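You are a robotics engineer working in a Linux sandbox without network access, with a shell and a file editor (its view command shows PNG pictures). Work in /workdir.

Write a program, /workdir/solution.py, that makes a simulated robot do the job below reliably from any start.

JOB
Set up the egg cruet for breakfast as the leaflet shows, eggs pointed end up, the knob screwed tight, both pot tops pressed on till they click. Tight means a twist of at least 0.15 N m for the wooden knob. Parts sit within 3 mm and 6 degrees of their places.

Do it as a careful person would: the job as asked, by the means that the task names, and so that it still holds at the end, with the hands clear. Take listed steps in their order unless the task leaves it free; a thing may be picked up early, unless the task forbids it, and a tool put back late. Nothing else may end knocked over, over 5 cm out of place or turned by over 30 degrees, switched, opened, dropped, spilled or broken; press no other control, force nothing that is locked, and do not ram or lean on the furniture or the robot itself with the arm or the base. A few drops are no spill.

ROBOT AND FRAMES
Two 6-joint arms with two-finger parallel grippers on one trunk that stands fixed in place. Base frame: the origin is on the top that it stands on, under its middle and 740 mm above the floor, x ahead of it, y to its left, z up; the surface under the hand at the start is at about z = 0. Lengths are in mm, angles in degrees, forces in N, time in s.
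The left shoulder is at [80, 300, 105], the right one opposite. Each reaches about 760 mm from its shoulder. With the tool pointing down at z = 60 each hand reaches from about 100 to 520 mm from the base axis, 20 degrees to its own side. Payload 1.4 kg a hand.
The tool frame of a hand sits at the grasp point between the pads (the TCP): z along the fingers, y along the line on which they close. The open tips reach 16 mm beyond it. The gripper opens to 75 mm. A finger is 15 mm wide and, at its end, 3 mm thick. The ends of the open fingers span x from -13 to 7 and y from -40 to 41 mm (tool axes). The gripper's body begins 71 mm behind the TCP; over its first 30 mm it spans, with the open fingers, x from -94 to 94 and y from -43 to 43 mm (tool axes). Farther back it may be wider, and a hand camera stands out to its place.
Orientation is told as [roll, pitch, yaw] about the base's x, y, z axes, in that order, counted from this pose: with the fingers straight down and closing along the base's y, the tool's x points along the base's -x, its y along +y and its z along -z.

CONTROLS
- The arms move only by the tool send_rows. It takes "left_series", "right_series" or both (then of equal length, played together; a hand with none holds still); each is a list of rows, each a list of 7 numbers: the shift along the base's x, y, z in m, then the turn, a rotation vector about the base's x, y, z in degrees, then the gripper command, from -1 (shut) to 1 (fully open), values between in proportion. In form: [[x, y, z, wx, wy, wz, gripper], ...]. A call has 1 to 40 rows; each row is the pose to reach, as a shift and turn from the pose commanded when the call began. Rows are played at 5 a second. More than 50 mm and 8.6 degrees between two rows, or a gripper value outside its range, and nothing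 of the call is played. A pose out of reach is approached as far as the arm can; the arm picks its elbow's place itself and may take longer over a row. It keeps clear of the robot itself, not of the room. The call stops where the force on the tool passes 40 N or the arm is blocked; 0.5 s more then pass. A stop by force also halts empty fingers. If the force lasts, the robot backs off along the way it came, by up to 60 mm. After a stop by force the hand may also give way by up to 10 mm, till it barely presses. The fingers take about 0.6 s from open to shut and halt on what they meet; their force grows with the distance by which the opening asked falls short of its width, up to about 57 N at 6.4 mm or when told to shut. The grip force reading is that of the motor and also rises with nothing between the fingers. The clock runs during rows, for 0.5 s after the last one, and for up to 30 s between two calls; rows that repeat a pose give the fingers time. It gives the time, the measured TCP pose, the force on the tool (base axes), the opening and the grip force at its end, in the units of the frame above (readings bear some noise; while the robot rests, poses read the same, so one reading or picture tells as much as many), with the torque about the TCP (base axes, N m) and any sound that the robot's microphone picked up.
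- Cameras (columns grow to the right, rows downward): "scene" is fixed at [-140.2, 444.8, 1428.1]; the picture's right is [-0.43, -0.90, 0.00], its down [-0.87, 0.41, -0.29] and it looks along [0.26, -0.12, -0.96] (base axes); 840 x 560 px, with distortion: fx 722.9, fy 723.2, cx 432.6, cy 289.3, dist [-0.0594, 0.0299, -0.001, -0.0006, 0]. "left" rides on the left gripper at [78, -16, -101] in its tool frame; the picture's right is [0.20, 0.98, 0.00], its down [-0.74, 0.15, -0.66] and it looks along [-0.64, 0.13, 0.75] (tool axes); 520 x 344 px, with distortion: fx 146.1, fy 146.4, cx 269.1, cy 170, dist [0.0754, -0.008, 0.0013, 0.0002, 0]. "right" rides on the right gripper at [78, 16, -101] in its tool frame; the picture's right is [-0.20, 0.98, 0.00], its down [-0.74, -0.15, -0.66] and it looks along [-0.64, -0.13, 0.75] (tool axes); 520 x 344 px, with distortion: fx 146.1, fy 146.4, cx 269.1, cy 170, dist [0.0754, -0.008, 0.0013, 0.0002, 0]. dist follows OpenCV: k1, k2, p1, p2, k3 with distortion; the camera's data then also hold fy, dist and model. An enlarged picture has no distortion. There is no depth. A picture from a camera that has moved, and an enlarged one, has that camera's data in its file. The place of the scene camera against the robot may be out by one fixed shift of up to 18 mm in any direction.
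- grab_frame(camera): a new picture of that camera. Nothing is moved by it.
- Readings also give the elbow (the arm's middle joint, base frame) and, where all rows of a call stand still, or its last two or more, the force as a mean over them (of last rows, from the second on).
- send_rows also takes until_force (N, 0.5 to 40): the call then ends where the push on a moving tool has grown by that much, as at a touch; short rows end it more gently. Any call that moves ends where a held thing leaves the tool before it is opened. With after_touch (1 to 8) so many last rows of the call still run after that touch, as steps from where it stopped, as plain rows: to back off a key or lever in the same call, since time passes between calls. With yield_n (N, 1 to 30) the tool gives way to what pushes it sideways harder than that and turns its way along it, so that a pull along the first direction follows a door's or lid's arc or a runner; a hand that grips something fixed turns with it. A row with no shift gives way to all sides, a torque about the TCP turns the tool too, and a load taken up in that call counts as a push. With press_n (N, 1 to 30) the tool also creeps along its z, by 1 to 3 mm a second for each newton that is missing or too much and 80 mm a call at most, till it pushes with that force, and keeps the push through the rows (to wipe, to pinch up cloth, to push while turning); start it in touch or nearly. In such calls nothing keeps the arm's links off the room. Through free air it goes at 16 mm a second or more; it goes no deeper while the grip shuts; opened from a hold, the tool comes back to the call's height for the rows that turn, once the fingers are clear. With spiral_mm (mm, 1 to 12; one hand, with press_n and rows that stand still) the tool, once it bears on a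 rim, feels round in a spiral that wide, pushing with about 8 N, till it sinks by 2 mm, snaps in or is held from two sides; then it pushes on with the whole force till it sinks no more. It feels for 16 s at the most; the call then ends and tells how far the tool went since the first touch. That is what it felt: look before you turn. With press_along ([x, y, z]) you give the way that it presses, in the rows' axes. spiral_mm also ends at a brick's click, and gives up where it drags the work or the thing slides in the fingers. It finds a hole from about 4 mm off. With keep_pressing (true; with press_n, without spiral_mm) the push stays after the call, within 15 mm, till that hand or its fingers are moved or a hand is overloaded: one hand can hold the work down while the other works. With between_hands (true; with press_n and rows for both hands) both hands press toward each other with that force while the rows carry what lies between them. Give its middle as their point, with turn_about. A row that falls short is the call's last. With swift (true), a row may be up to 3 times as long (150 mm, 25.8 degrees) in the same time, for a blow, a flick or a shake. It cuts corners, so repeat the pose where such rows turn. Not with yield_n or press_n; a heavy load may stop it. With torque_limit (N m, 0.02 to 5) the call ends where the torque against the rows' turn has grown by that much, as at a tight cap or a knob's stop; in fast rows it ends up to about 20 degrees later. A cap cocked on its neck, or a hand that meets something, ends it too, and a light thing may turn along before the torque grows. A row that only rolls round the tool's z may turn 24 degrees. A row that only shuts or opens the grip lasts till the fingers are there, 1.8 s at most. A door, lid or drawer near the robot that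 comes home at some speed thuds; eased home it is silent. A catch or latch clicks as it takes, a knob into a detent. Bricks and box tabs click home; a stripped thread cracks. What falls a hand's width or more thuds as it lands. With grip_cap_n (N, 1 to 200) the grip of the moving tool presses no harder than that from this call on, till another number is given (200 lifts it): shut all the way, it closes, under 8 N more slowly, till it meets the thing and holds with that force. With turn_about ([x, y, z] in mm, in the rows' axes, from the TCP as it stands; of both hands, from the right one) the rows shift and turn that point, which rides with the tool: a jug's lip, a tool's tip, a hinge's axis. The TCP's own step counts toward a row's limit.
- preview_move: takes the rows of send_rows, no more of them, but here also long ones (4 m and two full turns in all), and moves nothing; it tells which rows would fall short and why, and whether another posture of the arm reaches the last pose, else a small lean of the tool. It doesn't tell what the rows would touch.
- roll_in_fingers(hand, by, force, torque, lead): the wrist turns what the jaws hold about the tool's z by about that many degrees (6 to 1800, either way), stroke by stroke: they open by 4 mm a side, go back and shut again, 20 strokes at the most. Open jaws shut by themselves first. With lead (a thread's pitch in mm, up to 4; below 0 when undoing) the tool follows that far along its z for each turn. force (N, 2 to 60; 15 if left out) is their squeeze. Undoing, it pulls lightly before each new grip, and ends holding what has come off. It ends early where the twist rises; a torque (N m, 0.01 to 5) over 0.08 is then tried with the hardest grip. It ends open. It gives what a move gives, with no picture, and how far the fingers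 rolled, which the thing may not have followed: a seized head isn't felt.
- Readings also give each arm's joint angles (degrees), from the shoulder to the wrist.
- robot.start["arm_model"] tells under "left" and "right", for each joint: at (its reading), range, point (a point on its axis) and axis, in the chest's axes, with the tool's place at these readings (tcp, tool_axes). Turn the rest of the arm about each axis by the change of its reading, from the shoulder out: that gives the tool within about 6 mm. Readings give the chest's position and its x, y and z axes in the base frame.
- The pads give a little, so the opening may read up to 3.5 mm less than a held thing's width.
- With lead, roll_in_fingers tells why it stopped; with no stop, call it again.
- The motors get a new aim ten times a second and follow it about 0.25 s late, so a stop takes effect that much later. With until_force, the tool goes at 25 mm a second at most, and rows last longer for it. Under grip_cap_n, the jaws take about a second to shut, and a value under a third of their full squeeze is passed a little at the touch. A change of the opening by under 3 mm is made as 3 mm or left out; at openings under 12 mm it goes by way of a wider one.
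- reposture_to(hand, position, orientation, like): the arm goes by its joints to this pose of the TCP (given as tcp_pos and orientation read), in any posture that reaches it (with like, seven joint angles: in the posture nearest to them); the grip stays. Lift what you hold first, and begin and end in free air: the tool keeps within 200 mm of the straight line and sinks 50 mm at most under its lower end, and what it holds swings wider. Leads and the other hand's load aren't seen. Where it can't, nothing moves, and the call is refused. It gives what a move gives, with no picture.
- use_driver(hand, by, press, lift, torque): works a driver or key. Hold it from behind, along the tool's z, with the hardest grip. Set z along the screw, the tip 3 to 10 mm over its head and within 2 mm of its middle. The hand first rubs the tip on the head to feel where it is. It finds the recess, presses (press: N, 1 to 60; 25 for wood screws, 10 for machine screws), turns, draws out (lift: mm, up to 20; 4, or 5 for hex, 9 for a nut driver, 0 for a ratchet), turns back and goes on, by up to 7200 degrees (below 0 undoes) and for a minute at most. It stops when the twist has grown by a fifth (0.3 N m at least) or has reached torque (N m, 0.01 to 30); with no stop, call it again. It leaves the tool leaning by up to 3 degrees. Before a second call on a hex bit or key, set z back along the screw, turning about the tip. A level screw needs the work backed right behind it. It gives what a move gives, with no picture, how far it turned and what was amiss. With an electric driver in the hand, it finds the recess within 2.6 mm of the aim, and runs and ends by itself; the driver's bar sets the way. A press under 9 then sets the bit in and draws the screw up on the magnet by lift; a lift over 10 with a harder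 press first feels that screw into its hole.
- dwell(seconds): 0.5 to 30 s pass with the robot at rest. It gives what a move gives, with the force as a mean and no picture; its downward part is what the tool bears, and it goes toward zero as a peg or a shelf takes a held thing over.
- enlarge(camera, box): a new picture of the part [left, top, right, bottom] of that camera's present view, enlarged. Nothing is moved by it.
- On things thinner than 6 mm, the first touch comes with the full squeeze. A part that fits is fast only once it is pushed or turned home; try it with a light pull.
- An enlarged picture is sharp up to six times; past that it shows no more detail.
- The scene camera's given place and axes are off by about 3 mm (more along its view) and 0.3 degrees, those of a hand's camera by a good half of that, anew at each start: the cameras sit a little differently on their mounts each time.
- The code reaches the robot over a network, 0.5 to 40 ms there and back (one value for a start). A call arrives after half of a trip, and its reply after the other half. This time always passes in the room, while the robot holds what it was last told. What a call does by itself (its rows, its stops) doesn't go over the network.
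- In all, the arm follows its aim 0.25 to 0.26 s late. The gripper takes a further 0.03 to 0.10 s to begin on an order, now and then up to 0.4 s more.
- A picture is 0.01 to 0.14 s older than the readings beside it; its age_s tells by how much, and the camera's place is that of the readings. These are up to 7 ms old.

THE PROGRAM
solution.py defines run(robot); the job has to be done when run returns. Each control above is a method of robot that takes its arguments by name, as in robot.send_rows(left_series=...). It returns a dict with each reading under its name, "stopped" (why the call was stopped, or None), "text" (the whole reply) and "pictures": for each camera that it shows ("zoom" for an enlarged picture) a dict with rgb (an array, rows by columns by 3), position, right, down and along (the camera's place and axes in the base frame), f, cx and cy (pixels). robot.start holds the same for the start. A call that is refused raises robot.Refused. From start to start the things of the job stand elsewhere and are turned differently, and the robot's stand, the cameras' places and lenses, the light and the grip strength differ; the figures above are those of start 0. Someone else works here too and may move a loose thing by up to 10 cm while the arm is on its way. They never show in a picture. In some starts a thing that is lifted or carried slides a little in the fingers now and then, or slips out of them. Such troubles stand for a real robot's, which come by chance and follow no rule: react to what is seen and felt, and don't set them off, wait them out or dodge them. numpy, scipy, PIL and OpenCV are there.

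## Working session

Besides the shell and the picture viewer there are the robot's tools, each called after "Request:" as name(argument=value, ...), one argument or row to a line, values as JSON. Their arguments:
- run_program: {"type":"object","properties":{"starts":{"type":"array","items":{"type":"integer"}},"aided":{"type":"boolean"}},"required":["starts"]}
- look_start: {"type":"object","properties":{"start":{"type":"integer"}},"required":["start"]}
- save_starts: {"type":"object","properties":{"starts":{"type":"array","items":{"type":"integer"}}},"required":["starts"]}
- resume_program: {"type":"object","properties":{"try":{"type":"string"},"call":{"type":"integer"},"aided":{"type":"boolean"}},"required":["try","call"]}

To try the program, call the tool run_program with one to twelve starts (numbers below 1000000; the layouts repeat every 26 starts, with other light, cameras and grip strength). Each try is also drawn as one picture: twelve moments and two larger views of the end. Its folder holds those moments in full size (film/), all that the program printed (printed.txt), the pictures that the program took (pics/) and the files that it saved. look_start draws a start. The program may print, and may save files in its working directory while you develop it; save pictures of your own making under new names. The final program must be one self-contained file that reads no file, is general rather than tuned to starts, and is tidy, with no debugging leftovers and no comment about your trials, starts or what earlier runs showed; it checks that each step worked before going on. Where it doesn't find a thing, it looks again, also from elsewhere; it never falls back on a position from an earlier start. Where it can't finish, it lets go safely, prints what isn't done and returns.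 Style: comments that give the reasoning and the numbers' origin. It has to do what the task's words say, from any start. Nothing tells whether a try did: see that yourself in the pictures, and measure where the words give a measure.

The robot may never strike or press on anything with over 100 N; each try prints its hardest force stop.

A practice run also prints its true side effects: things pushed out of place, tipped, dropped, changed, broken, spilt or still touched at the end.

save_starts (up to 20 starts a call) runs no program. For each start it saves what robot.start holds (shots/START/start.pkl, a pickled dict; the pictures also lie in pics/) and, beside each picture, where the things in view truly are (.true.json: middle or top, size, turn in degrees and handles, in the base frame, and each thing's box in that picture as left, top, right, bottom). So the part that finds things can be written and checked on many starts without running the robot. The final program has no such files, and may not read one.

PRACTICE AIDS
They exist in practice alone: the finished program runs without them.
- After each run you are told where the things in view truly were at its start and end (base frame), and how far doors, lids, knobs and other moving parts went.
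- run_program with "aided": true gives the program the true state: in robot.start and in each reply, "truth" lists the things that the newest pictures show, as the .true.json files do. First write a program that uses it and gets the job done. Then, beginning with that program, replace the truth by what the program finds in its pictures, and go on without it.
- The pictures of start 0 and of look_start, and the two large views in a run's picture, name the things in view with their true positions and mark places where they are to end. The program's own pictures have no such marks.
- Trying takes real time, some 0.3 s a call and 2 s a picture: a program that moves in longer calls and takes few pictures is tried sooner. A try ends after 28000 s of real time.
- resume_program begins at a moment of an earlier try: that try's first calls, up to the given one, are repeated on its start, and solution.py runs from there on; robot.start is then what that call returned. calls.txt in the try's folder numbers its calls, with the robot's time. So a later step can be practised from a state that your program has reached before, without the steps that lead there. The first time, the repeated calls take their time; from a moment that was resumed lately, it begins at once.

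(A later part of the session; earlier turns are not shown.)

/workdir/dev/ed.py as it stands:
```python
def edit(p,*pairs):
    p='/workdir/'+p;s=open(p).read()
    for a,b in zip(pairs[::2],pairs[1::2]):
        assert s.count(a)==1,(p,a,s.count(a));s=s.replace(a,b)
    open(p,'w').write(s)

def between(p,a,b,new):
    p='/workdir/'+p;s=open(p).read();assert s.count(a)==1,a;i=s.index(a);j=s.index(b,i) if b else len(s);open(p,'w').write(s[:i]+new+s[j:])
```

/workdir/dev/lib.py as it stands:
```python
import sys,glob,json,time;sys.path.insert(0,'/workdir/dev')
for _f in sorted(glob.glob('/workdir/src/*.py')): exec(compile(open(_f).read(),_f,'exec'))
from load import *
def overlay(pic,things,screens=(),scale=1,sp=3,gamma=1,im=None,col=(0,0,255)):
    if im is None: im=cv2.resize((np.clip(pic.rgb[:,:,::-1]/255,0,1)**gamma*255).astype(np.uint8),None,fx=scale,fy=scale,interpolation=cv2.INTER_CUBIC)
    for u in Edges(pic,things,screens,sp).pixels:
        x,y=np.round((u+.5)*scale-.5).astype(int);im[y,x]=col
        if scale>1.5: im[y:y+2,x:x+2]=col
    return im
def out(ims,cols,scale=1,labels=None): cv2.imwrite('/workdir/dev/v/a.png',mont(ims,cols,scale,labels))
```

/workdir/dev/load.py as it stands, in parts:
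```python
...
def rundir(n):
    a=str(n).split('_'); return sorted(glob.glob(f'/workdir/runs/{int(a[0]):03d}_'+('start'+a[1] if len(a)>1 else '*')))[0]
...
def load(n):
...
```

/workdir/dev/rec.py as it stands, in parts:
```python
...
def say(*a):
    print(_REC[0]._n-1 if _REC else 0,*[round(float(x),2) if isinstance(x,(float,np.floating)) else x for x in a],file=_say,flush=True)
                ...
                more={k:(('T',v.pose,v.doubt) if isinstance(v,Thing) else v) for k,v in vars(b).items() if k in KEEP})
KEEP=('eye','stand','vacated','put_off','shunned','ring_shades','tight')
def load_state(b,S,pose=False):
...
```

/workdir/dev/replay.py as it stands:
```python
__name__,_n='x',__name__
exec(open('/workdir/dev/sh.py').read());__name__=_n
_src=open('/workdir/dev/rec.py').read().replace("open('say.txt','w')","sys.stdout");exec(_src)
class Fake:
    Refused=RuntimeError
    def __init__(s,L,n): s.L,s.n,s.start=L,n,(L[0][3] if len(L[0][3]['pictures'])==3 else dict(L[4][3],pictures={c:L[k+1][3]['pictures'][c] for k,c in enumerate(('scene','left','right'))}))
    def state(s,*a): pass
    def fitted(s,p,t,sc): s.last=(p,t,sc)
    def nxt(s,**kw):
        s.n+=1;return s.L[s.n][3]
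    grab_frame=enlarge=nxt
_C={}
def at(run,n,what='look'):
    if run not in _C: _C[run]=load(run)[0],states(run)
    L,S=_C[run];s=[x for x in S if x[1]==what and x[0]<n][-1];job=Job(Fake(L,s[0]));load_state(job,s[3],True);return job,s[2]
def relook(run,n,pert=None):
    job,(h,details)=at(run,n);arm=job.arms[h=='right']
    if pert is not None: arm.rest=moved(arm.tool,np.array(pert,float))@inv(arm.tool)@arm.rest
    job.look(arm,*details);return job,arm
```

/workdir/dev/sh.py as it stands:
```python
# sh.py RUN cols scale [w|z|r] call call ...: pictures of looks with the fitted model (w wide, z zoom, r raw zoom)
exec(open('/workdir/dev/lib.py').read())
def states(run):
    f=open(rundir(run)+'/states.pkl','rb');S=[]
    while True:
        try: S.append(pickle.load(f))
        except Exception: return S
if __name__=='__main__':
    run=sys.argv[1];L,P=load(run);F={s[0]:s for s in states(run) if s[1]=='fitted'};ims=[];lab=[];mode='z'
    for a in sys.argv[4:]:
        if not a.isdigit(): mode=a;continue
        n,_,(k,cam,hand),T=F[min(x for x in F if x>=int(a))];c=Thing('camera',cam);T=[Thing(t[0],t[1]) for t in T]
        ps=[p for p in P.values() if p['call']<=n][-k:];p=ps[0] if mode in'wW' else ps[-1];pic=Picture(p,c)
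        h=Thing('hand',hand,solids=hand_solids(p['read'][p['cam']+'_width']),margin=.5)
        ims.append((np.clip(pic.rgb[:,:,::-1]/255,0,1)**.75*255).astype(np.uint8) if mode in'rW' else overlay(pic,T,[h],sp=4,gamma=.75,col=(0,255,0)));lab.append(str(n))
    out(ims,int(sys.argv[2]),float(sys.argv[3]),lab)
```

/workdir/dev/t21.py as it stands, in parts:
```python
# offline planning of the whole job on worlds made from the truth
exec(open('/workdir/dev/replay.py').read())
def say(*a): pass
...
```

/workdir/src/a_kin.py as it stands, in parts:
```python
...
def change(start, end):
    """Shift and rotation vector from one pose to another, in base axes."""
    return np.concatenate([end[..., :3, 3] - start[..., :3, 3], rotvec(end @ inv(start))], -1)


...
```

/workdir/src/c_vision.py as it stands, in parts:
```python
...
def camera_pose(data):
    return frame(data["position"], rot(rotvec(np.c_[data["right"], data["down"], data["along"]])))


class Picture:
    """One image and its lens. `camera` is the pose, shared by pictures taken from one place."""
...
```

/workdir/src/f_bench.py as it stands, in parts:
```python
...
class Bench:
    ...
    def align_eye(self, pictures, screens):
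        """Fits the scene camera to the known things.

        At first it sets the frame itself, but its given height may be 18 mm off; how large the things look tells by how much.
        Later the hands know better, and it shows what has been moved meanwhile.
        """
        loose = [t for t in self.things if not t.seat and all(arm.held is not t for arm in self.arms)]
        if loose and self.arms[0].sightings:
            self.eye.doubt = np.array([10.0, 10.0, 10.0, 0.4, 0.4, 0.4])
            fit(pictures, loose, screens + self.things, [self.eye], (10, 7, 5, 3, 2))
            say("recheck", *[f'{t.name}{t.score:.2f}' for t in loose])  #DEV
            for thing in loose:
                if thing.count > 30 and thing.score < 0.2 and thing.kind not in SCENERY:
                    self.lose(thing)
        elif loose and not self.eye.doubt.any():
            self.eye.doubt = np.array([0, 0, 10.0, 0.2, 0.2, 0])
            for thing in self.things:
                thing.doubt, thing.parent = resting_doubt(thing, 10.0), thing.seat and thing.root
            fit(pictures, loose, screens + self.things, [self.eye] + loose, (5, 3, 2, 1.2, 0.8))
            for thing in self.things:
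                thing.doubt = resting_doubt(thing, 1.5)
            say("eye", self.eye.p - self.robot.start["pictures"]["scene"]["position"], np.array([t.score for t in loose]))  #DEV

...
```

Request:
run_program(
  starts=[215,216,217,218,219,220,221,222,223,224],
)

```text
start 215: the program ran to its end; ended at 1494 s after 1172 calls; force stops 0; side effects: none; picture: runs/034_start215/film.png
truly, at the start (base frame, mm): cruet base middle [370.0, 119.0, 63.0], turned -105.0 degrees; column middle [430.0, 322.0, 45.0], turned -90.0 degrees; teal egg cup middle [128.0, 453.0, 23.0], turned 111.0 degrees; boiled egg middle [335.0, 492.0, 32.0], turned -90.0 degrees; teal egg cup middle [267.0, 398.0, 27.0], turned -177.0 degrees; boiled egg middle [335.0, 407.0, 32.0], turned -90.0 degrees; boiled egg middle [430.0, 492.0, 32.0], turned -90.0 degrees; teal egg cup middle [335.0, 322.0, 27.0], turned -90.0 degrees; boiled egg middle [430.0, 407.0, 32.0], turned -90.0 degrees; salt pot middle [350.0, -198.0, 31.0], turned -90.0 degrees; pepper pot middle [350.0, -264.0, 31.0], turned -90.0 degrees; spoon gallery middle [335.0, -105.0, 13.0], turned -78.0 degrees; egg spoon middle [440.0, -98.0, 61.0], turned -90.0 degrees; egg spoon middle [440.0, -148.0, 61.0], turned -90.0 degrees; egg spoon middle [440.0, -198.0, 61.0], turned -90.0 degrees; egg spoon middle [440.0, -248.0, 61.0], turned -90.0 degrees
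truly, at the end (base frame, mm): cruet base middle [370.0, 119.0, 63.0], turned -105.0 degrees; column middle [370.0, 119.0, 55.0], turned -120.0 degrees; teal egg cup middle [404.0, 60.0, 37.0], turned 52.0 degrees; boiled egg middle [428.0, 152.0, 67.0], turned -180.0 degrees; teal egg cup middle [335.0, 177.0, 37.0], turned 123.0 degrees; boiled egg middle [310.0, 84.0, 67.0], turned 166.0 degrees; teal egg cup middle [428.0, 153.0, 37.0], turned -75.0 degrees; boiled egg middle [336.0, 177.0, 67.0], turned -149.0 degrees; teal egg cup middle [311.0, 84.0, 37.0], turned -89.0 degrees; boiled egg middle [403.0, 60.0, 67.0], turned -165.0 degrees; salt pot middle [394.0, 214.0, 41.0], turned -75.0 degrees; pepper pot middle [345.0, 24.0, 41.0], turned -45.0 degrees; spoon gallery middle [370.0, 119.0, 104.0], turned -14.0 degrees; egg spoon middle [380.0, 154.0, 83.0], turned 166.0 degrees; egg spoon middle [362.0, 85.0, 83.0], turned -14.0 degrees; egg spoon middle [336.0, 127.0, 83.0], turned -104.0 degrees
Setback: the gallery is not where it was
The cruet is set up.

start 216: the program crashed; ended at 605 s after 270 calls; force stops 0; side effects: ec column is still touched; picture: runs/034_start216/film.png
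truly, at the start (base frame, mm): cruet base middle [343.0, 218.0, 63.0], turned -88.0 degrees; column middle [430.0, 422.0, 45.0], turned -90.0 degrees; teal egg cup middle [21.0, 531.0, 23.0], turned -19.0 degrees; boiled egg middle [335.0, 592.0, 32.0], turned -90.0 degrees; teal egg cup middle [103.0, 457.0, 23.0], turned -173.0 degrees; boiled egg middle [335.0, 507.0, 32.0], turned -90.0 degrees; teal egg cup middle [240.0, 422.0, 27.0], turned -90.0 degrees; boiled egg middle [430.0, 592.0, 32.0], turned -90.0 degrees; teal egg cup middle [335.0, 422.0, 27.0], turned -90.0 degrees; boiled egg middle [430.0, 507.0, 32.0], turned -90.0 degrees; salt pot middle [350.0, -98.0, 31.0], turned -90.0 degrees; pepper pot middle [350.0, -164.0, 31.0], turned -90.0 degrees; spoon gallery middle [335.0, -5.0, 13.0], turned -78.0 degrees; egg spoon middle [440.0, 2.0, 61.0], turned -90.0 degrees; egg spoon middle [440.0, -48.0, 61.0], turned -90.0 degrees; egg spoon middle [440.0, -98.0, 61.0], turned -90.0 degrees
truly, at the end (base frame, mm): cruet base middle [343.0, 218.0, 63.0], turned -88.0 degrees; column middle [201.0, 516.0, 221.0], turned -63.0 degrees; teal egg cup middle [21.0, 531.0, 23.0], turned -19.0 degrees; boiled egg middle [335.0, 592.0, 32.0], turned -90.0 degrees; teal egg cup middle [103.0, 457.0, 23.0], turned -173.0 degrees; boiled egg middle [335.0, 507.0, 32.0], turned -90.0 degrees; teal egg cup middle [240.0, 422.0, 27.0], turned -90.0 degrees; boiled egg middle [430.0, 592.0, 32.0], turned -90.0 degrees; teal egg cup middle [335.0, 422.0, 27.0], turned -90.0 degrees; boiled egg middle [430.0, 507.0, 32.0], turned -90.0 degrees; salt pot middle [350.0, -98.0, 31.0], turned -90.0 degrees; pepper pot middle [350.0, -164.0, 31.0], turned -90.0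 degrees; spoon gallery middle [335.0, -5.0, 13.0], turned -78.0 degrees; egg spoon middle [440.0, 2.0, 61.0], turned -90.0 degrees; egg spoon middle [440.0, -48.0, 61.0], turned -90.0 degrees; egg spoon middle [440.0, -98.0, 61.0], turned -90.0 degrees
Setback: the spoon is not where it was
CRASH
Traceback (most recent call last):
  File "solution.py", line 2131, in run
    robot.state(job,'bring','end');say("cpu",_time.process_time(),resource.getrusage(0).ru_maxrss//1024,"MB")
    ~~~~~~~~~~~^^^^^^^^^^^^^^^^^^^
  File "solution.py", line 2111, in state
    _pk.dump((self._n-1,what,args,dump_state(b)),self._s);self._s.flush()
    ~~~~~~~~^^^^^^^^^^^^^^^^^^^^^^^^^^^^^^^^^^^^^^^^^^^^^
_pickle.PicklingError: Can't pickle <class '<run_path>.Thing'>: import of module '<run_path>' failed

start 217: the program ran to its end; ended at 1417 s after 1151 calls; force stops 0; side effects: none; picture: runs/034_start217/film.png
truly, at the start (base frame, mm): cruet base middle [338.0, 208.0, 63.0], turned -86.0 degrees; column middle [440.0, 424.0, 45.0], turned -88.0 degrees; teal egg cup middle [65.0, 528.0, 23.0], turned -96.0 degrees; boiled egg middle [338.0, 590.0, 32.0], turned -88.0 degrees; teal egg cup middle [154.0, 446.0, 23.0], turned -18.0 degrees; boiled egg middle [341.0, 505.0, 32.0], turned -88.0 degrees; teal egg cup middle [250.0, 416.0, 27.0], turned -88.0 degrees; boiled egg middle [433.0, 594.0, 32.0], turned -88.0 degrees; teal egg cup middle [345.0, 420.0, 27.0], turned -88.0 degrees; boiled egg middle [436.0, 509.0, 32.0], turned -88.0 degrees; salt pot middle [350.0, -98.0, 31.0], turned -90.0 degrees; pepper pot middle [350.0, -164.0, 31.0], turned -90.0 degrees; spoon gallery middle [335.0, -5.0, 13.0], turned -78.0 degrees; egg spoon middle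 [440.0, 2.0, 61.0], turned -90.0 degrees; egg spoon middle [440.0, -48.0, 61.0], turned -90.0 degrees; egg spoon middle [440.0, -98.0, 61.0], turned -90.0 degrees
truly, at the end (base frame, mm): cruet base middle [338.0, 208.0, 63.0], turned -86.0 degrees; column middle [339.0, 208.0, 55.0], turned 170.0 degrees; teal egg cup middle [286.0, 252.0, 37.0], turned 162.0 degrees; boiled egg middle [390.0, 164.0, 67.0], turned -175.0 degrees; teal egg cup middle [390.0, 163.0, 37.0], turned -148.0 degrees; boiled egg middle [382.0, 259.0, 67.0], turned -141.0 degrees; teal egg cup middle [382.0, 260.0, 37.0], turned -128.0 degrees; boiled egg middle [287.0, 251.0, 67.0], turned -143.0 degrees; teal egg cup middle [294.0, 156.0, 37.0], turned 156.0 degrees; boiled egg middle [295.0, 155.0, 67.0], turned -128.0 degrees; salt pot middle [331.0, 305.0, 41.0], turned -41.0 degrees; pepper pot middle [346.0, 110.0, 41.0], turned -71.0 degrees; spoon gallery middle [338.0, 208.0, 104.0], turned 4.0 degrees; egg spoon middle [337.0, 243.0, 83.0], turned -176.0 degrees; egg spoon middle [303.0, 204.0, 83.0], turned -86.0 degrees; egg spoon middle [341.0, 172.0, 83.0], turned 4.0 degrees
The cruet is set up.

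start 218: the program ran to its end; ended at 1417 s after 1105 calls; force stops 0; side effects: none; picture: runs/034_start218/film.png
truly, at the start (base frame, mm): cruet base middle [335.0, 119.0, 63.0], turned -97.0 degrees; column middle [430.0, 322.0, 45.0], turned -90.0 degrees; teal egg cup middle [63.0, 538.0, 23.0], turned 171.0 degrees; boiled egg middle [335.0, 492.0, 32.0], turned -90.0 degrees; teal egg cup middle [261.0, 488.0, 27.0], turned -49.0 degrees; boiled egg middle [335.0, 407.0, 32.0], turned -90.0 degrees; teal egg cup middle [240.0, 322.0, 27.0], turned -90.0 degrees; boiled egg middle [430.0, 492.0, 32.0], turned -90.0 degrees; teal egg cup middle [335.0, 322.0, 27.0], turned -90.0 degrees; boiled egg middle [430.0, 407.0, 32.0], turned -90.0 degrees; salt pot middle [350.0, -198.0, 31.0], turned -90.0 degrees; pepper pot middle [350.0, -264.0, 31.0], turned -90.0 degrees; spoon gallery middle [335.0, -105.0, 13.0], turned -78.0 degrees; egg spoon middle [440.0, -98.0, 61.0], turned -90.0 degrees; egg spoon middle [440.0, -148.0, 61.0], turned -90.0 degrees; egg spoon middle [440.0, -198.0, 61.0], turned -90.0 degrees
truly, at the end (base frame, mm): cruet base middle [335.0, 119.0, 63.0], turned -97.0 degrees; column middle [336.0, 119.0, 55.0], turned 178.0 degrees; teal egg cup middle [389.0, 161.0, 37.0], turned 89.0 degrees; boiled egg middle [282.0, 78.0, 67.0], turned -141.0 degrees; teal egg cup middle [293.0, 173.0, 37.0], turned -131.0 degrees; boiled egg middle [376.0, 65.0, 67.0], turned -157.0 degrees; teal egg cup middle [376.0, 65.0, 37.0], turned -173.0 degrees; boiled egg middle [294.0, 172.0, 67.0], turned -146.0 degrees; teal egg cup middle [281.0, 77.0, 37.0], turned 172.0 degrees; boiled egg middle [388.0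, 161.0, 67.0], turned -142.0 degrees; salt pot middle [348.0, 216.0, 41.0], turned -67.0 degrees; pepper pot middle [323.0, 22.0, 41.0], turned -38.0 degrees; spoon gallery middle [335.0, 119.0, 104.0], turned -7.0 degrees; egg spoon middle [340.0, 154.0, 83.0], turned 173.0 degrees; egg spoon middle [331.0, 82.0, 83.0], turned -7.0 degrees; egg spoon middle [300.0, 123.0, 83.0], turned -98.0 degrees
The cruet is set up.

start 219: the program ran to its end; ended at 1491 s after 1170 calls; force stops 0; side effects: none; picture: runs/034_start219/film.png
truly, at the start (base frame, mm): cruet base middle [360.0, 114.0, 63.0], turned -80.0 degrees; column middle [430.0, 322.0, 45.0], turned -90.0 degrees; teal egg cup middle [64.0, 471.0, 23.0], turned -55.0 degrees; boiled egg middle [335.0, 492.0, 32.0], turned -90.0 degrees; teal egg cup middle [270.0, 393.0, 27.0], turned -73.0 degrees; boiled egg middle [335.0, 407.0, 32.0], turned -90.0 degrees; teal egg cup middle [240.0, 322.0, 27.0], turned -90.0 degrees; boiled egg middle [430.0, 492.0, 32.0], turned -90.0 degrees; teal egg cup middle [335.0, 322.0, 27.0], turned -90.0 degrees; boiled egg middle [430.0, 407.0, 32.0], turned -90.0 degrees; salt pot middle [364.0, -198.0, 31.0], turned -89.0 degrees; pepper pot middle [364.0, -264.0, 31.0], turned -89.0 degrees; spoon gallery middle [348.0, -106.0, 13.0], turned -77.0 degrees; egg spoon middle [453.0, -98.0, 61.0], turned -89.0 degrees; egg spoon middle [453.0, -148.0, 61.0], turned -89.0 degrees; egg spoon middle [454.0, -198.0, 61.0], turned -89.0 degrees
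truly, at the end (base frame, mm): cruet base middle [360.0, 114.0, 63.0], turned -81.0 degrees; column middle [360.0, 114.0, 55.0], turned -156.0 degrees; teal egg cup middle [304.0, 154.0, 37.0], turned -135.0 degrees; boiled egg middle [400.0, 170.0, 67.0], turned -156.0 degrees; teal egg cup middle [320.0, 59.0, 37.0], turned 161.0 degrees; boiled egg middle [320.0, 59.0, 67.0], turned -156.0 degrees; teal egg cup middle [415.0, 75.0, 37.0], turned -81.0 degrees; boiled egg middle [304.0, 154.0, 67.0], turned -156.0 degrees; teal egg cup middle [399.0, 170.0, 37.0], turned -80.0 degrees; boiled egg middle [415.0, 75.0, 67.0], turned -141.0 degrees; salt pot middle [343.0, 211.0, 41.0], turned -50.0 degrees; pepper pot middle [376.0, 17.0, 41.0], turned -51.0 degrees; spoon gallery middle [360.0, 114.0, 104.0], turned 9.0 degrees; egg spoon middle [355.0, 149.0, 83.0], turned -171.0 degrees; egg spoon middle [325.0, 108.0, 83.0], turned -81.0 degrees; egg spoon middle [366.0, 78.0, 83.0], turned 9.0 degrees
The cruet is set up.

start 220: the program ran to its end; ended at 1389 s after 1111 calls; force stops 0; side effects: none; picture: runs/034_start220/film.png
truly, at the start (base frame, mm): cruet base middle [348.0, 218.0, 63.0], turned -76.0 degrees; column middle [430.0, 422.0, 45.0], turned -90.0 degrees; teal egg cup middle [222.0, 613.0, 27.0], turned -166.0 degrees; boiled egg middle [335.0, 592.0, 32.0], turned -90.0 degrees; teal egg cup middle [108.0, 471.0, 23.0], turned -64.0 degrees; boiled egg middle [335.0, 507.0, 32.0], turned -90.0 degrees; teal egg cup middle [240.0, 422.0, 27.0], turned -90.0 degrees; boiled egg middle [430.0, 592.0, 32.0], turned -90.0 degrees; teal egg cup middle [335.0, 422.0, 27.0], turned -90.0 degrees; boiled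 egg middle [430.0, 507.0, 32.0], turned -90.0 degrees; salt pot middle [350.0, -98.0, 31.0], turned -90.0 degrees; pepper pot middle [350.0, -164.0, 31.0], turned -90.0 degrees; spoon gallery middle [335.0, -5.0, 13.0], turned -78.0 degrees; egg spoon middle [440.0, 2.0, 61.0], turned -90.0 degrees; egg spoon middle [440.0, -48.0, 61.0], turned -90.0 degrees; egg spoon middle [440.0, -98.0, 61.0], turned -90.0 degrees
truly, at the end (base frame, mm): cruet base middle [348.0, 218.0, 63.0], turned -76.0 degrees; column middle [347.0, 218.0, 55.0], turned -122.0 degrees; teal egg cup middle [313.0, 160.0, 37.0], turned 58.0 degrees; boiled egg middle [382.0, 276.0, 67.0], turned -166.0 degrees; teal egg cup middle [406.0, 183.0, 37.0], turned 159.0 degrees; boiled egg middle [289.0, 254.0, 67.0], turned -121.0 degrees; teal egg cup middle [289.0, 254.0, 37.0], turned -167.0 degrees; boiled egg middle [406.0, 183.0, 67.0], turned -180.0 degrees; teal egg cup middle [383.0, 276.0, 37.0], turned -91.0 degrees; boiled egg middle [313.0, 159.0, 67.0], turned -166.0 degrees; salt pot middle [324.0, 313.0, 41.0], turned -32.0 degrees; pepper pot middle [372.0, 123.0, 41.0], turned -61.0 degrees; spoon gallery middle [347.0, 218.0, 104.0], turned 14.0 degrees; egg spoon middle [382.0, 227.0, 83.0], turned 104.0 degrees; egg spoon middle [339.0, 253.0, 83.0], turned -166.0 degrees; egg spoon middle [313.0, 209.0, 83.0], turned -76.0 degrees
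Setback: the gold is not where it was
The cruet is set up.

start 221: the program ran to its end; ended at 1590 s after 1223 calls; force stops 0; side effects: none; picture: runs/034_start221/film.png
truly, at the start (base frame, mm): cruet base middle [361.0, 204.0, 63.0], turned -6.0 degrees; column middle [434.0, 417.0, 45.0], turned -93.0 degrees; teal egg cup middle [253.0, 596.0, 27.0], turned -93.0 degrees; boiled egg middle [348.0, 592.0, 32.0], turned -93.0 degrees; teal egg cup middle [107.0, 486.0, 23.0], turned 164.0 degrees; boiled egg middle [343.0, 507.0, 32.0], turned -93.0 degrees; teal egg cup middle [244.0, 427.0, 27.0], turned -93.0 degrees; boiled egg middle [442.0, 587.0, 32.0], turned -93.0 degrees; teal egg cup middle [339.0, 422.0, 27.0], turned -93.0 degrees; boiled egg middle [438.0, 502.0, 32.0], turned -93.0 degrees; salt pot middle [350.0, -98.0, 31.0], turned -90.0 degrees; pepper pot middle [350.0, -164.0, 31.0], turned -90.0 degrees; spoon gallery middle [335.0, -5.0, 13.0], turned -78.0 degrees; egg spoon middle [440.0, 2.0, 61.0], turned -90.0 degrees; egg spoon middle [440.0, -48.0, 61.0], turned -90.0 degrees; egg spoon middle [440.0, -98.0, 61.0], turned -90.0 degrees
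truly, at the end (base frame, mm): cruet base middle [361.0, 204.0, 63.0], turned -6.0 degrees; column middle [361.0, 203.0, 55.0], turned -142.0 degrees; teal egg cup middle [319.0, 257.0, 37.0], turned 171.0 degrees; boiled egg middle [320.0, 257.0, 67.0], turned -129.0 degrees; teal egg cup middle [404.0, 151.0, 37.0], turned 23.0 degrees; boiled egg middle [405.0, 150.0, 67.0], turned 172.0 degrees; teal egg cup middle [415.0, 246.0, 37.0], turned -114.0 degrees; boiled egg middle [308.0, 161.0, 67.0], turned -175.0 degrees; teal egg cup middle [308.0, 162.0, 37.0], turned -100.0 degrees; boiled egg middle [415.0, 245.0, 67.0], turned -159.0 degrees; salt pot middle [264.0, 215.0, 41.0], turned -82.0 degrees; pepper pot middle [459.0, 193.0, 41.0], turned -67.0 degrees; spoon gallery middle [361.0, 204.0, 104.0], turned -7.0 degrees; egg spoon middle [366.0, 240.0, 83.0], turned 173.0 degrees; egg spoon middle [326.0, 208.0, 83.0], turned -97.0 degrees; egg spoon middle [358.0, 168.0, 83.0], turned -7.0 degrees
Setback: the spoon is not where it was
The cruet is set up.

start 222: the program ran to its end; ended at 1446 s after 1160 calls; force stops 0; side effects: none; picture: runs/034_start222/film.png
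truly, at the start (base frame, mm): cruet base middle [328.0, 221.0, 63.0], turned -86.0 degrees; column middle [443.0, 416.0, 45.0], turned -91.0 degrees; teal egg cup middle [253.0, 660.0, 23.0], turned -41.0 degrees; boiled egg middle [352.0, 588.0, 32.0], turned -91.0 degrees; teal egg cup middle [115.0, 477.0, 23.0], turned 168.0 degrees; boiled egg middle [350.0, 503.0, 32.0], turned -91.0 degrees; teal egg cup middle [253.0, 419.0, 27.0], turned -91.0 degrees; boiled egg middle [447.0, 586.0, 32.0], turned -91.0 degrees; teal egg cup middle [348.0, 418.0, 27.0], turned -91.0 degrees; boiled egg middle [445.0, 501.0, 32.0], turned -91.0 degrees; salt pot middle [350.0, -98.0, 31.0], turned -90.0 degrees; pepper pot middle [350.0, -164.0, 31.0], turned -90.0 degrees; spoon gallery middle [335.0, -5.0, 13.0], turned -78.0 degrees; egg spoon middle [440.0, 2.0, 61.0], turned -90.0 degrees; egg spoon middle [440.0, -48.0, 61.0], turned -90.0 degrees; egg spoon middle [440.0, -98.0, 61.0], turned -90.0 degrees
truly, at the end (base frame, mm): cruet base middle [328.0, 221.0, 63.0], turned -86.0 degrees; column middle [329.0, 222.0, 55.0], turned 168.0 degrees; teal egg cup middle [277.0, 266.0, 37.0], turned -127.0 degrees; boiled egg middle [278.0, 266.0, 67.0], turned -177.0 degrees; teal egg cup middle [379.0, 177.0, 37.0], turned 112.0 degrees; boiled egg middle [374.0, 271.0, 67.0], turned -102.0 degrees; teal egg cup middle [283.0, 170.0, 37.0], turned -87.0 degrees; boiled egg middle [284.0, 169.0, 67.0], turned -162.0 degrees; teal egg cup middle [374.0, 272.0, 37.0], turned -103.0 degrees; boiled egg middle [378.0, 177.0, 67.0], turned -133.0 degrees; salt pot middle [322.0, 319.0, 41.0], turned -27.0 degrees; pepper pot middle [335.0, 124.0, 41.0], turned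 -56.0 degrees; spoon gallery middle [329.0, 221.0, 104.0], turned 4.0 degrees; egg spoon middle [327.0, 257.0, 83.0], turned -176.0 degrees; egg spoon middle [293.0, 218.0, 83.0], turned -86.0 degrees; egg spoon middle [331.0, 186.0, 83.0], turned 3.0 degrees
The cruet is set up.

start 223: the program ran to its end; ended at 1439 s after 1110 calls; force stops 0; side effects: none; picture: runs/034_start223/film.png
truly, at the start (base frame, mm): cruet base middle [281.0, -159.0, 63.0], turned -1.0 degrees; column middle [439.0, 18.0, 45.0], turned -88.0 degrees; teal egg cup middle [213.0, 198.0, 27.0], turned -134.0 degrees; boiled egg middle [337.0, 184.0, 32.0], turned -88.0 degrees; teal egg cup middle [104.0, 67.0, 23.0], turned -137.0 degrees; boiled egg middle [341.0, 99.0, 32.0], turned -88.0 degrees; teal egg cup middle [250.0, 10.0, 27.0], turned -88.0 degrees; boiled egg middle [432.0, 188.0, 32.0], turned -88.0 degrees; teal egg cup middle [344.0, 14.0, 27.0], turned -88.0 degrees; boiled egg middle [436.0, 103.0, 32.0], turned -88.0 degrees; salt pot middle [357.0, -506.0, 31.0], turned -87.0 degrees; pepper pot middle [361.0, -572.0, 31.0], turned -87.0 degrees; spoon gallery middle [338.0, -414.0, 13.0], turned -75.0 degrees; egg spoon middle [443.0, -402.0, 61.0], turned -87.0 degrees; egg spoon middle [445.0, -452.0, 61.0], turned -87.0 degrees; egg spoon middle [447.0, -502.0, 61.0], turned -87.0 degrees
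truly, at the end (base frame, mm): cruet base middle [281.0, -159.0, 63.0], turned -1.0 degrees; column middle [282.0, -159.0, 55.0], turned -45.0 degrees; teal egg cup middle [330.0, -112.0, 37.0], turned 167.0 degrees; boiled egg middle [233.0, -110.0, 67.0], turned -103.0 degrees; teal egg cup middle [234.0, -110.0, 37.0], turned -78.0 degrees; boiled egg middle [234.0, -207.0, 67.0], turned -87.0 degrees; teal egg cup middle [329.0, -208.0, 37.0], turned -148.0 degrees; boiled egg middle [331.0, -113.0, 67.0], turned -103.0 degrees; teal egg cup middle [233.0, -207.0, 37.0], turned -74.0 degrees; boiled egg middle [330.0, -208.0, 67.0], turned -89.0 degrees; salt pot middle [184.0, -159.0, 41.0], turned 48.0 degrees; pepper pot middle [379.0, -161.0, 41.0], turned -6.0 degrees; spoon gallery middle [282.0, -159.0, 104.0], turned -91.0 degrees; egg spoon middle [245.0, -158.0, 83.0], turned -91.0 degrees; egg spoon middle [282.0, -196.0, 83.0], turned -2.0 degrees; egg spoon middle [282.0, -123.0, 83.0], turned 179.0 degrees
Setback: the left hand did not get where it was sent
The cruet is set up.

start 224: the program ran to its end; ended at 1434 s after 1143 calls; force stops 0; side effects: none; picture: runs/034_start224/film.png
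truly, at the start (base frame, mm): cruet base middle [332.0, 21.0, 63.0], turned -87.0 degrees; column middle [433.0, 232.0, 45.0], turned -87.0 degrees; teal egg cup middle [234.0, 405.0, 27.0], turned 40.0 degrees; boiled egg middle [329.0, 396.0, 32.0], turned -87.0 degrees; teal egg cup middle [238.0, 321.0, 27.0], turned 4.0 degrees; boiled egg middle [334.0, 311.0, 32.0], turned -87.0 degrees; teal egg cup middle [244.0, 221.0, 27.0], turned -87.0 degrees; boiled egg middle [424.0, 401.0, 32.0], turned -87.0 degrees; teal egg cup middle [338.0, 226.0, 27.0], turned -87.0 degrees; boiled egg middle [428.0, 317.0, 32.0], turned -87.0 degrees; salt pot middle [350.0, -298.0, 31.0], turned -90.0 degrees; pepper pot middle [350.0, -364.0, 31.0], turned -90.0 degrees; spoon gallery middle [335.0, -205.0, 13.0], turned -78.0 degrees; egg spoon middle [440.0, -198.0, 61.0], turned -90.0 degrees; egg spoon middle [440.0, -248.0, 61.0], turned -90.0 degrees; egg spoon middle [440.0, -298.0, 61.0], turned -90.0 degrees
truly, at the end (base frame, mm): cruet base middle [332.0, 21.0, 63.0], turned -87.0 degrees; column middle [332.0, 21.0, 55.0], turned -116.0 degrees; teal egg cup middle [378.0, 71.0, 37.0], turned -16.0 degrees; boiled egg middle [378.0, 71.0, 67.0], turned -158.0 degrees; teal egg cup middle [282.0, 65.0, 37.0], turned -7.0 degrees; boiled egg middle [281.0, 66.0, 67.0], turned -143.0 degrees; teal egg cup middle [383.0, -25.0, 37.0], turned -129.0 degrees; boiled egg middle [383.0, -26.0, 67.0], turned -174.0 degrees; teal egg cup middle [286.0, -29.0, 37.0], turned -174.0 degrees; boiled egg middle [287.0, -31.0, 67.0], turned -113.0 degrees; salt pot middle [326.0, 118.0, 41.0], turned -27.0 degrees; pepper pot middle [337.0, -78.0, 41.0], turned -27.0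 degrees; spoon gallery middle [332.0, 21.0, 104.0], turned 3.0 degrees; egg spoon middle [335.0, -16.0, 83.0], turned 3.0 degrees; egg spoon middle [297.0, 20.0, 83.0], turned -88.0 degrees; egg spoon middle [331.0, 56.0, 83.0], turned -177.0 degrees
Setback: the cup is not where it was
The cruet is set up.
```

```bash
cd /workdir; export OMP_NUM_THREADS=1 && python - <<'E'
exec(open('dev/ed.py').read())
edit('dev/rec.py',"'vacated','put_off','shunned'","'vacated','shunned'")
E
grep "spoon\|block\|TROUBLE\|LOST\|missing" runs/034_start216/say.txt | cut -c1-230 | head -40; for s in 215 217 218 219 220 221 222 223 224; do echo == $s; grep "TROUBLE\|LOST\|MISSED\|BARRED\|SHAKEN\|SLID\|cpu" runs/034_start$s/say.txt | cut -c1-120; done
```

```text
6 cand block 1.07>1.07@453,-98/0 0.62>0.62@400,124/0
29 missing ['tray']
43 look right 0.31  cam [ 11.89  -7.58 -10.95  -0.53   2.04  -0.1 ] leaflet0.09/31 block0.31/71 gallery0.16/100 salt0.07/28 pepper0.27/33 gold0.12/22 silver0.30/26 knob0.06/22 spoon0.07/16 spoon0.07/17 spoon0.15/16
45 LOST salt [ 363.81 -121.31    0.  ] 0.26 28.0
47 LOST gold [ 214.05 -107.83    0.  ] 0.24 22.0
50 look right 0.34  cam [ 0.11  3.75  2.74 -0.06  0.71  0.45] leaflet0.12/48 block0.30/97 cup0.34/22 spoon0.11/28 spoon0.11/22 spoon0.07/15 spoon0.09/15
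51   second look spoon 0.51 129.0 [-0.84 19.    0.    0.    0.   -0.  ]
52   second look spoon 0.46 98.0 [-0.94 19.2   0.    0.    0.   -0.  ]
53   second look spoon 0.45 85.0 [-0.22 18.1   0.    0.    0.   -0.  ]
55 look right 0.44  cam [ 2.58 -2.26  1.   -0.63  0.69 -1.  ] leaflet0.27/101 silver0.20/27 spoon0.20/20
57   second look spoon 0.59 99.0 [-2.95 17.38  0.    0.    0.    0.  ]
97 look left 0.52  cam [ 8.52  0.66 -3.56  1.12  0.53  0.25] leaflet0.32/193 spoon0.09/40 spoon0.16/57
100 look left 0.55  cam [ 2.4   0.91 -3.04  0.87 -0.03 -0.09] gallery0.23/97 spoon0.12/41 spoon0.12/35 spoon0.17/54
101   second look spoon 0.27 184.0 [ 9.48 -8.12  0.    0.    0.    0.  ]
101 LOST spoon [454.33   7.81   4.  ] 0.27 54.0
101 TROUBLE the spoon is not where it was
102 look left 0.53  cam [ 0.93 -0.52 -0.55  0.09  0.33  0.04] gallery0.24/100 spoon0.16/43 spoon0.13/36
105 cand spoon 0.71>0.75@452,-15/0
112 recheck base0.72 tray0.81 tray0.80 leaflet0.72 block0.66 cup0.79 cup0.78 cup0.81 cup0.78 gallery0.59 salt0.69 pepper0.54 gold0.42 silver0.20 knob0.22 nest0.80 nest0.81 nest0.83 nest0.84
114 cand spoon 0.67>0.65@346,-186/92 0.60>0.37@378,-387/91 0.59>0.36@285,-383/89 0.59>0.28@337,-383/89 0.56>0.20@426,-384/90
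114 missing ['spoon']
126 look right 0.51  cam [ 1.92  2.85 -1.04  0.15 -0.14  0.15] spoon0.26/13
147 cand spoon 0.55>0.28@298,-461/91
150 look right 0.47  cam [-0.6  -2.87  2.59  0.04 -0.13 -0.36] leaflet0.06/25 block0.35/33
171 recheck base0.72 tray0.79 tray0.76 leaflet0.70 block0.67 cup0.80 cup0.76 cup0.81 cup0.80 gallery0.55 salt0.65 pepper0.49 gold0.61 silver0.36 knob0.48 nest0.82 nest0.79 nest0.83 nest0.84
173 cand spoon 0.86>0.58@283,-383/88 0.59>0.37@462,-380/91 0.56>0.36@230,-497/89 0.55>0.35@505,-377/90 0.62>0.34@336,-657/91
179 recheck base0.66 tray0.83 tray0.70 leaflet0.68 block0.58 cup0.74 cup0.75 cup0.83 cup0.75 gallery0.45 salt0.75 pepper0.44 gold0.57 silver0.39 knob0.42 nest0.74 nest0.80 nest0.71 nest0.73
180 cand spoon 0.62>0.48@294,-655/89 0.59>0.44@296,-656/89
180 missing ['spoon']
202 cand spoon 0.56>0.34@294,-461/91 0.61>0.32@113,-463/91
205 look right 0.49  cam [-1.67 -2.43  2.72  0.   -0.16 -0.45] leaflet0.08/25 block0.31/36 pepper0.28/17
229 cand spoon 0.71>0.60@181,-396/86 0.71>0.58@180,-396/86
232 look right 0.49  cam [ 1.54 -1.02  1.78  0.14  0.06 -0.06] leaflet0.08/38 block0.32/43 spoon0.35/18 spoon0.28/16 spoon0.17/15
238 cand spoon 0.58>0.45@522,-465/93
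== 215
567 LOST gallery [329.74 -99.84   4.  ] 0.03 1025.0
567 TROUBLE the gallery is not where it was
1172 cpu 247.99 494 MB
== 217
539   held 0.33 0.75 SLID [-0.06  0.15  0.86 -0.07 -0.02 -0.  ] 40.3
574   held 0.38 0.74 SLID [ 0.24  0.03  0.47 -0.02  0.07 -0.  ] 40.9
933   held 0.36 0.58 SLID [ 1.34 -0.38  1.41  0.23 -1.42 -0.32] 21.1
1151 cpu 229.75 474 MB
== 218
78   held 0.15 0.59 SLID [ 0.69 -1.99  0.06  3.1  -0.33  0.01] 22.8
560   held 0.07 0.77 SLID [ 1.79  0.09  1.95 -0.13  0.3   0.  ] 40.9
1024   MISSED 72.78
1105 cpu 219.53 476 MB
== 219
1170 cpu 259.97 478 MB
== 220
848 LOST gold [388.17 114.81  60.  ] 0.12 43.0
848 TROUBLE the gold is not where it was
1111 cpu 226.4 479 MB
== 221
346 LOST spoon [ 432.45 -107.53    8.  ] 0.29 32.0
346 TROUBLE the spoon is not where it was
1223 cpu 322.25 486 MB
== 222
1160 cpu 237.94 469 MB
== 223
329   held 0.33 0.73 SLID [ 0.51  0.    0.06  0.01 -0.41 -0.  ] 31.3
332   held 0.26 0.63 SLID [ 1.41  0.02  2.17  0.04 -0.49 -0.01] 31.1
365   held 0.11 0.77 SLID [ 0.49 -0.05  0.64  0.03 -0.43 -0.  ] 30.4
920 TROUBLE the left hand did not get where it was sent
1042   held 0.46 0.64 SLID [-0.46 -0.75  1.18  0.41 -0.7  -0.5 ] 5.0
1110 cpu 224.34 484 MB
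== 224
171 LOST cup [336.8  219.27   4.  ] 0.05 518.0
171 TROUBLE the cup is not where it was
1143 cpu 236.58 485 MB
```

```bash
cd /workdir && export OMP_NUM_THREADS=1; head -75 runs/034_start216/say.txt | cut -c1-200; rm -f dev/v/a.png; python dev/sh.py 34_216 3 1 w 32 35 43 50 55 60
```

```text
2 travel left 2 [115. -14.  96.  73.  -0.   0.]
4 travel right 2 [-75. -14.  96.  73.   0.   0.]
6 cand base 0.89>0.89@348,212/0
6 cand tray 1.07>1.07@340,497/0 0.74>0.74@363,-106/0 0.55>0.55@322,481/0
6 cand leaflet 0.99>0.99@538,175/30 0.79>0.79@526,72/30 0.62>0.62@443,272/30
6 cand block 1.07>1.07@453,-98/0 0.62>0.62@400,124/0
10 eye [-0.    0.    2.35] [0.6  0.72 0.76 0.77]
12 cand cup 1.38>1.28@111,445/0 1.27>1.22@343,410/0 1.31>1.22@248,410/0
13 cand egg 1.26>1.17@344,580/0 1.23>1.15@440,580/0 1.21>1.10@344,495/0 1.10>1.07@440,495/0
14 cand gallery 1.00>1.12@346,-26/0
15 cand column 1.07>1.06@439,410/0
17 cand pot 1.05>1.26@362,-121/0 0.65>0.86@362,-187/0 0.59>0.61@356,-101/0 0.62>0.58@427,-409/0 0.67>0.32@514,-421/0
20 cand top 1.00>1.16@214,-107/0 0.90>0.98@256,-185/0 0.67>0.51@547,-519/0 0.59>0.43@214,2/0 0.61>0.39@368,-1/0
22 cand knob 1.14>1.20@245,-34/0 0.73>0.56@555,-492/88 0.75>0.53@258,-75/82 0.68>0.53@508,-392/93 0.78>0.50@517,-489/90
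22 travel right 2 [-75. -14.  96.  73.   0.   0.]
23 travel left 2 [ 15. -14.  96.  73.  -0.  -0.]
29 cand cup 1.24>1.21@28,520/0
29 missing ['tray']
29 travel right 2 [-55. -14.  96.  73.  -0.   0.]
30 travel left 2 [ 20. -10.  98.  71.  -0.   0.]
33 look left 0.52  cam [-2.38 -7.05  5.96 -1.82 -5.87 -0.33] column0.30/48 nest0.26/18 nest0.33/22
33 travel left 2 [ -6. -10. 100.  70.  30.  56.]
35 look left 0.52  cam [ 1.27 -4.62  7.83  0.57 -0.16  0.44] column0.31/49 nest0.17/15 nest0.35/20 nest0.32/17
35 travel left 2 [ 44.   1.  91.  68. -29. -54.]
37 look left 0.55  cam [ 9.   -2.8  -2.08  0.27  3.33  1.78] tray0.33/70
37 travel left 2 [20. 12. 77. 66. -0. -0.]
39 look left 0.61  cam [-4.33  8.14 -0.61 -1.28 -0.69 -0.91]
39 errors True [-12.55  -5.21  -3.63  -0.81  -0.42  -0.12  -0.47  -1.24  -0.84  -2.23  -1.9    1.72   0.03   0.31   0.06   0.11  -0.    -0.02]
39 travel left 2 [ 55. -14.  96.  73.   0.  -0.]
40 travel right 2 [ 38. -10.  98.  71.   0.   0.]
43 look right 0.31  cam [ 11.89  -7.58 -10.95  -0.53   2.04  -0.1 ] leaflet0.09/31 block0.31/71 gallery0.16/100 salt0.07/28 pepper0.27/33 gold0.12/22 silver0.30/26 knob0.06/22 spoon0.07/16 spoon0.07/1
44   second look gallery 0.54 476.0 [ 0.76 19.28  0.    0.    0.   -0.43]
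45   second look salt 0.26 138.0 [ 9.15 -6.88  0.    0.    0.    0.  ]
45 LOST salt [ 363.81 -121.31    0.  ] 0.26 28.0
46   second look pepper 0.43 157.0 [-3.09 20.03  0.    0.    0.    0.  ]
47   second look gold 0.24 130.0 [-0.89 19.08  0.    0.    0.    0.  ]
47 LOST gold [ 214.05 -107.83    0.  ] 0.24 22.0
48   second look knob 0.57 106.0 [ 1.64 18.56  0.    0.    0.    0.  ]
48 travel right 2 [ 13. -10. 100.  70.  30.  56.]
50 look right 0.34  cam [ 0.11  3.75  2.74 -0.06  0.71  0.45] leaflet0.12/48 block0.30/97 cup0.34/22 spoon0.11/28 spoon0.11/22 spoon0.07/15 spoon0.09/15
51   second look spoon 0.51 129.0 [-0.84 19.    0.    0.    0.   -0.  ]
52   second look spoon 0.46 98.0 [-0.94 19.2   0.    0.    0.   -0.  ]
53   second look spoon 0.45 85.0 [-0.22 18.1   0.    0.    0.   -0.  ]
53 travel right 2 [ 62.   1.  91.  68. -29. -54.]
55 look right 0.44  cam [ 2.58 -2.26  1.   -0.63  0.69 -1.  ] leaflet0.27/101 silver0.20/27 spoon0.20/20
56   second look silver 0.31 151.0 [2.45 8.64 0.   0.   0.   0.  ]
57   second look spoon 0.59 99.0 [-2.95 17.38  0.    0.    0.    0.  ]
57 travel right 2 [38. 12. 77. 66.  0. -0.]
59 look right 0.48  cam [-2.55 -1.25  1.19  0.06 -0.47  0.27] leaflet0.18/25 column0.26/41
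59 errors True [14.91 -1.43 -3.39 -0.09  0.24 -0.19 -0.77 -0.23  0.78  1.52  0.96  0.55 -0.09 -0.02  0.12  0.    0.01 -0.  ]
59 travel right 2 [ 25. -12. 103.  83.  14.  64.]
61 look right 0.36  cam [ 2.31 -2.55  1.05 -0.07 -0.12  0.48] leaflet0.12/135 silver0.26/17
62   second look silver 0.58 83.0 [-2.54  5.8   0.    0.    0.    0.  ]
62 cand tray 1.31>1.31@346,-78/0 1.19>1.19@328,-61/0
70 cand pot 1.13>1.05@360,-104/1 0.97>0.84@354,-121/82 0.56>0.47@256,-193/2
71 cand top 1.01>1.09@215,-93/2 0.82>0.92@215,-94/94 1.04>0.90@216,-98/178 0.64>0.52@216,-98/91
73 MOVE column left 0.02 [438. 410.   4.] to [350. 210.  14.] lean 15 yaw 15 
73 travel right 2 [-55. -14.  96.  73.  -0.   0.]
75 travel left 2 [16. 27. 76. 67.  3. -3.]
78 look left 0.69  cam [ 6.29  2.39 -8.05  0.7   2.08  0.76]
78   steer [ 0.09 -0.4  -8.73 -0.09  2.81  1.12]
81 look left 0.69  cam [ 0.26  0.16 -0.62  0.08  0.26  0.1 ]
81   steer [ 4.28  1.15 -1.53  0.49  0.28 -0.11]
84 look left 0.69  cam [-0.13 -0.37  0.14  0.12  0.09  0.02]
84   steer [-0.02 -0.11 -0.34  0.09  0.06  0.15]
87 look left 0.68  cam [-1.01 -0.67  0.25 -0.1   0.06  0.07] nest0.20/13
87   steer [-0.61 -0.26  4.53  0.05 -0.49 -0.11]
90 look left 0.68  cam [ 0.06  0.06  0.11  0.05 -0.16 -0.09]
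90   steer [-0.1  -0.85  0.19 -0.1  -0.28  0.08]
90   thing column 0.58 476.0 [438.07 410.07   4.  ]
91   shut 20.2 20.8 [-0.87 -1.13 -1.25 -0.2   0.21 -0.02] [-1.1  0.1 -0.6]
94 look left 0.71  cam [-0.08  0.25 -0.22 -0.14 -0.09  0.1 ]
94   held 0.23 0.61  [ 0.62 -1.04 -0.39  0.28  0.75  0.  ] 20.2
94   lifted 20.2 tilt 1.35 [ 3.   1.1 -1.7]
94 travel left 2 [-4. -1. 81. 75.  2.  5.]
```

View /workdir/dev/v/a.png

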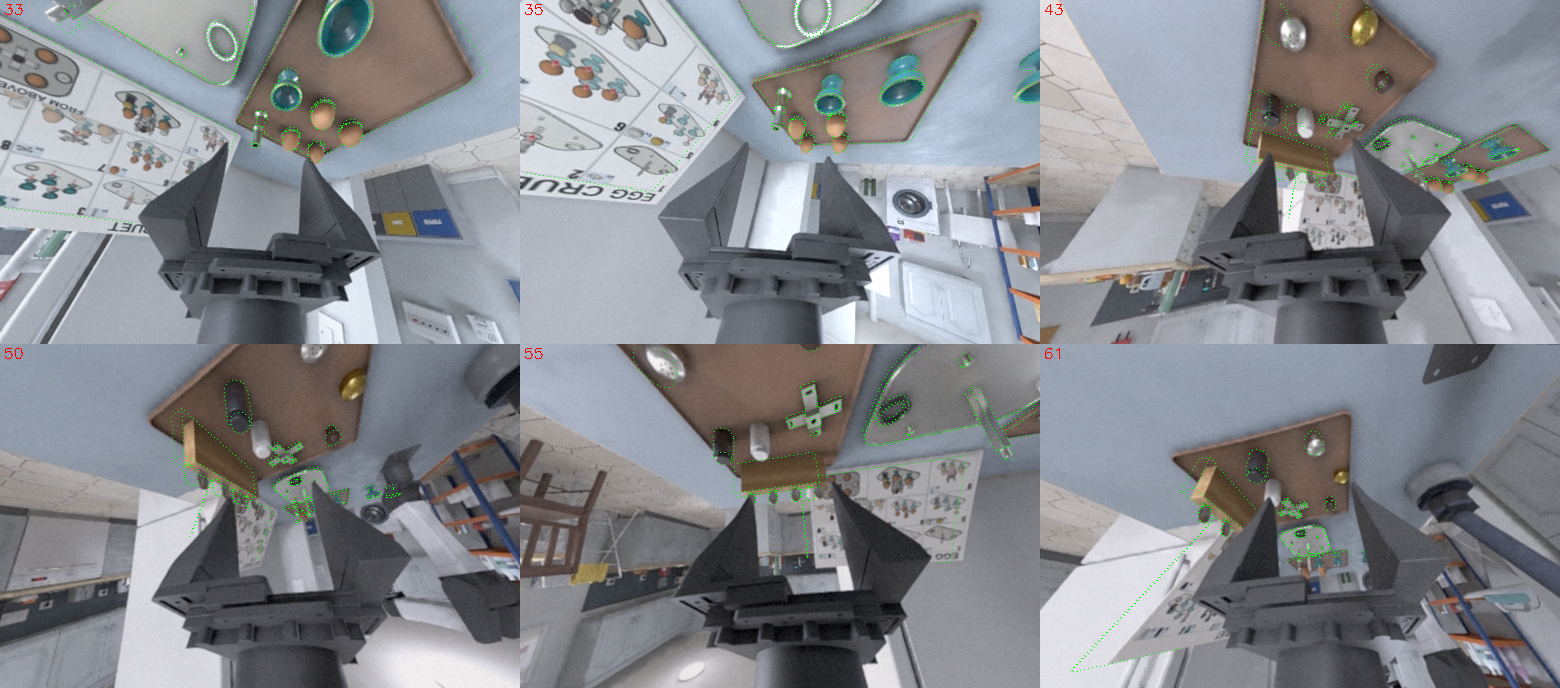

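```bash
cd /workdir && export OMP_NUM_THREADS=1; cat > dev/t43.py <<'E'
exec(open('/workdir/dev/replay.py').read())
for r in range(215,225): print(r,json.load(open(rundir('34_%d'%r)+'/pics/000_scene.json'))['position'],[l.strip() for l in open(rundir('34_%d'%r)+'/say.txt') if ' eye ' in l or 'cand leaflet' in l])
job,_=at('34_216',33);L,P=load('34_216')
print(job.eye.p,change(camera_pose(P['scene']),job.eye.pose))
ims=[overlay(Picture(P[n],job.eye),job.things,[],sp=3,gamma=.75,col=(0,255,0)) for n in (6,7,8,9)]
out(ims,2,.9)
E
python dev/t43.py
```

```text
215 [-129.6, 160.8, 1380.7] ['7 cand leaflet 1.16>1.16@508,121/30', '13 eye [0.   0.   1.39] [0.56 0.83 0.62 0.78 0.78]']
216 [19.7, 1094.1, 416.1] ['6 cand leaflet 0.99>0.99@538,175/30 0.79>0.79@526,72/30 0.62>0.62@443,272/30', '10 eye [-0.    0.    2.35] [0.6  0.72 0.76 0.77]']
217 [66.9, 179.4, 1143.2] ['5 cand leaflet 1.32>1.32@522,215/30', '12 eye [0.   0.   0.83] [0.69 0.86 0.83 0.74 0.81]']
218 [-141.3, 1.5, 1398.8] ['7 cand leaflet 1.26>1.26@523,112/30', '14 eye [0.   0.   5.42] [0.68 0.76 0.85 0.88 0.79]']
219 [-27.3, 935.1, 398.0] ['5 cand leaflet 0.94>0.94@532,95/30', '8 eye [ 0.   -0.    0.48] [0.57 0.8  0.73 0.78]']
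220 [39.4, 136.5, 1149.0] ['5 cand leaflet 1.41>1.41@509,268/30', '11 eye [0.   0.   3.11] [0.63 0.83 0.78 0.89 0.75]']
221 [-84.9, 150.5, 1129.6] ['5 cand leaflet 1.31>1.31@520,214/30', '9 eye [0.   0.   5.28] [0.59 0.76 0.9  0.66 0.77]']
222 [-118.5, 281.1, 1113.5] ['6 cand leaflet 1.38>1.38@521,216/30', '11 eye [ 0.   0.  -0.2] [0.64 0.72 0.81 0.89 0.8 ]']
223 [-150.4, 383.4, 886.9] ['6 cand leaflet 1.25>1.25@518,-173/30 0.77>0.77@517,-285/30', '10 eye [ 0.   -0.    4.11] [0.57 0.77 0.72 0.79 0.78]']
224 [-187.1, 676.1, 1161.2] ['6 cand leaflet 1.01>1.01@509,-80/30', '12 eye [ 0.    0.   -0.54] [0.65 0.68 0.82 0.46 0.83]']
[  19.7  1094.1   418.45] [-0.    0.    2.35  0.2  -0.08 -0.  ]
```

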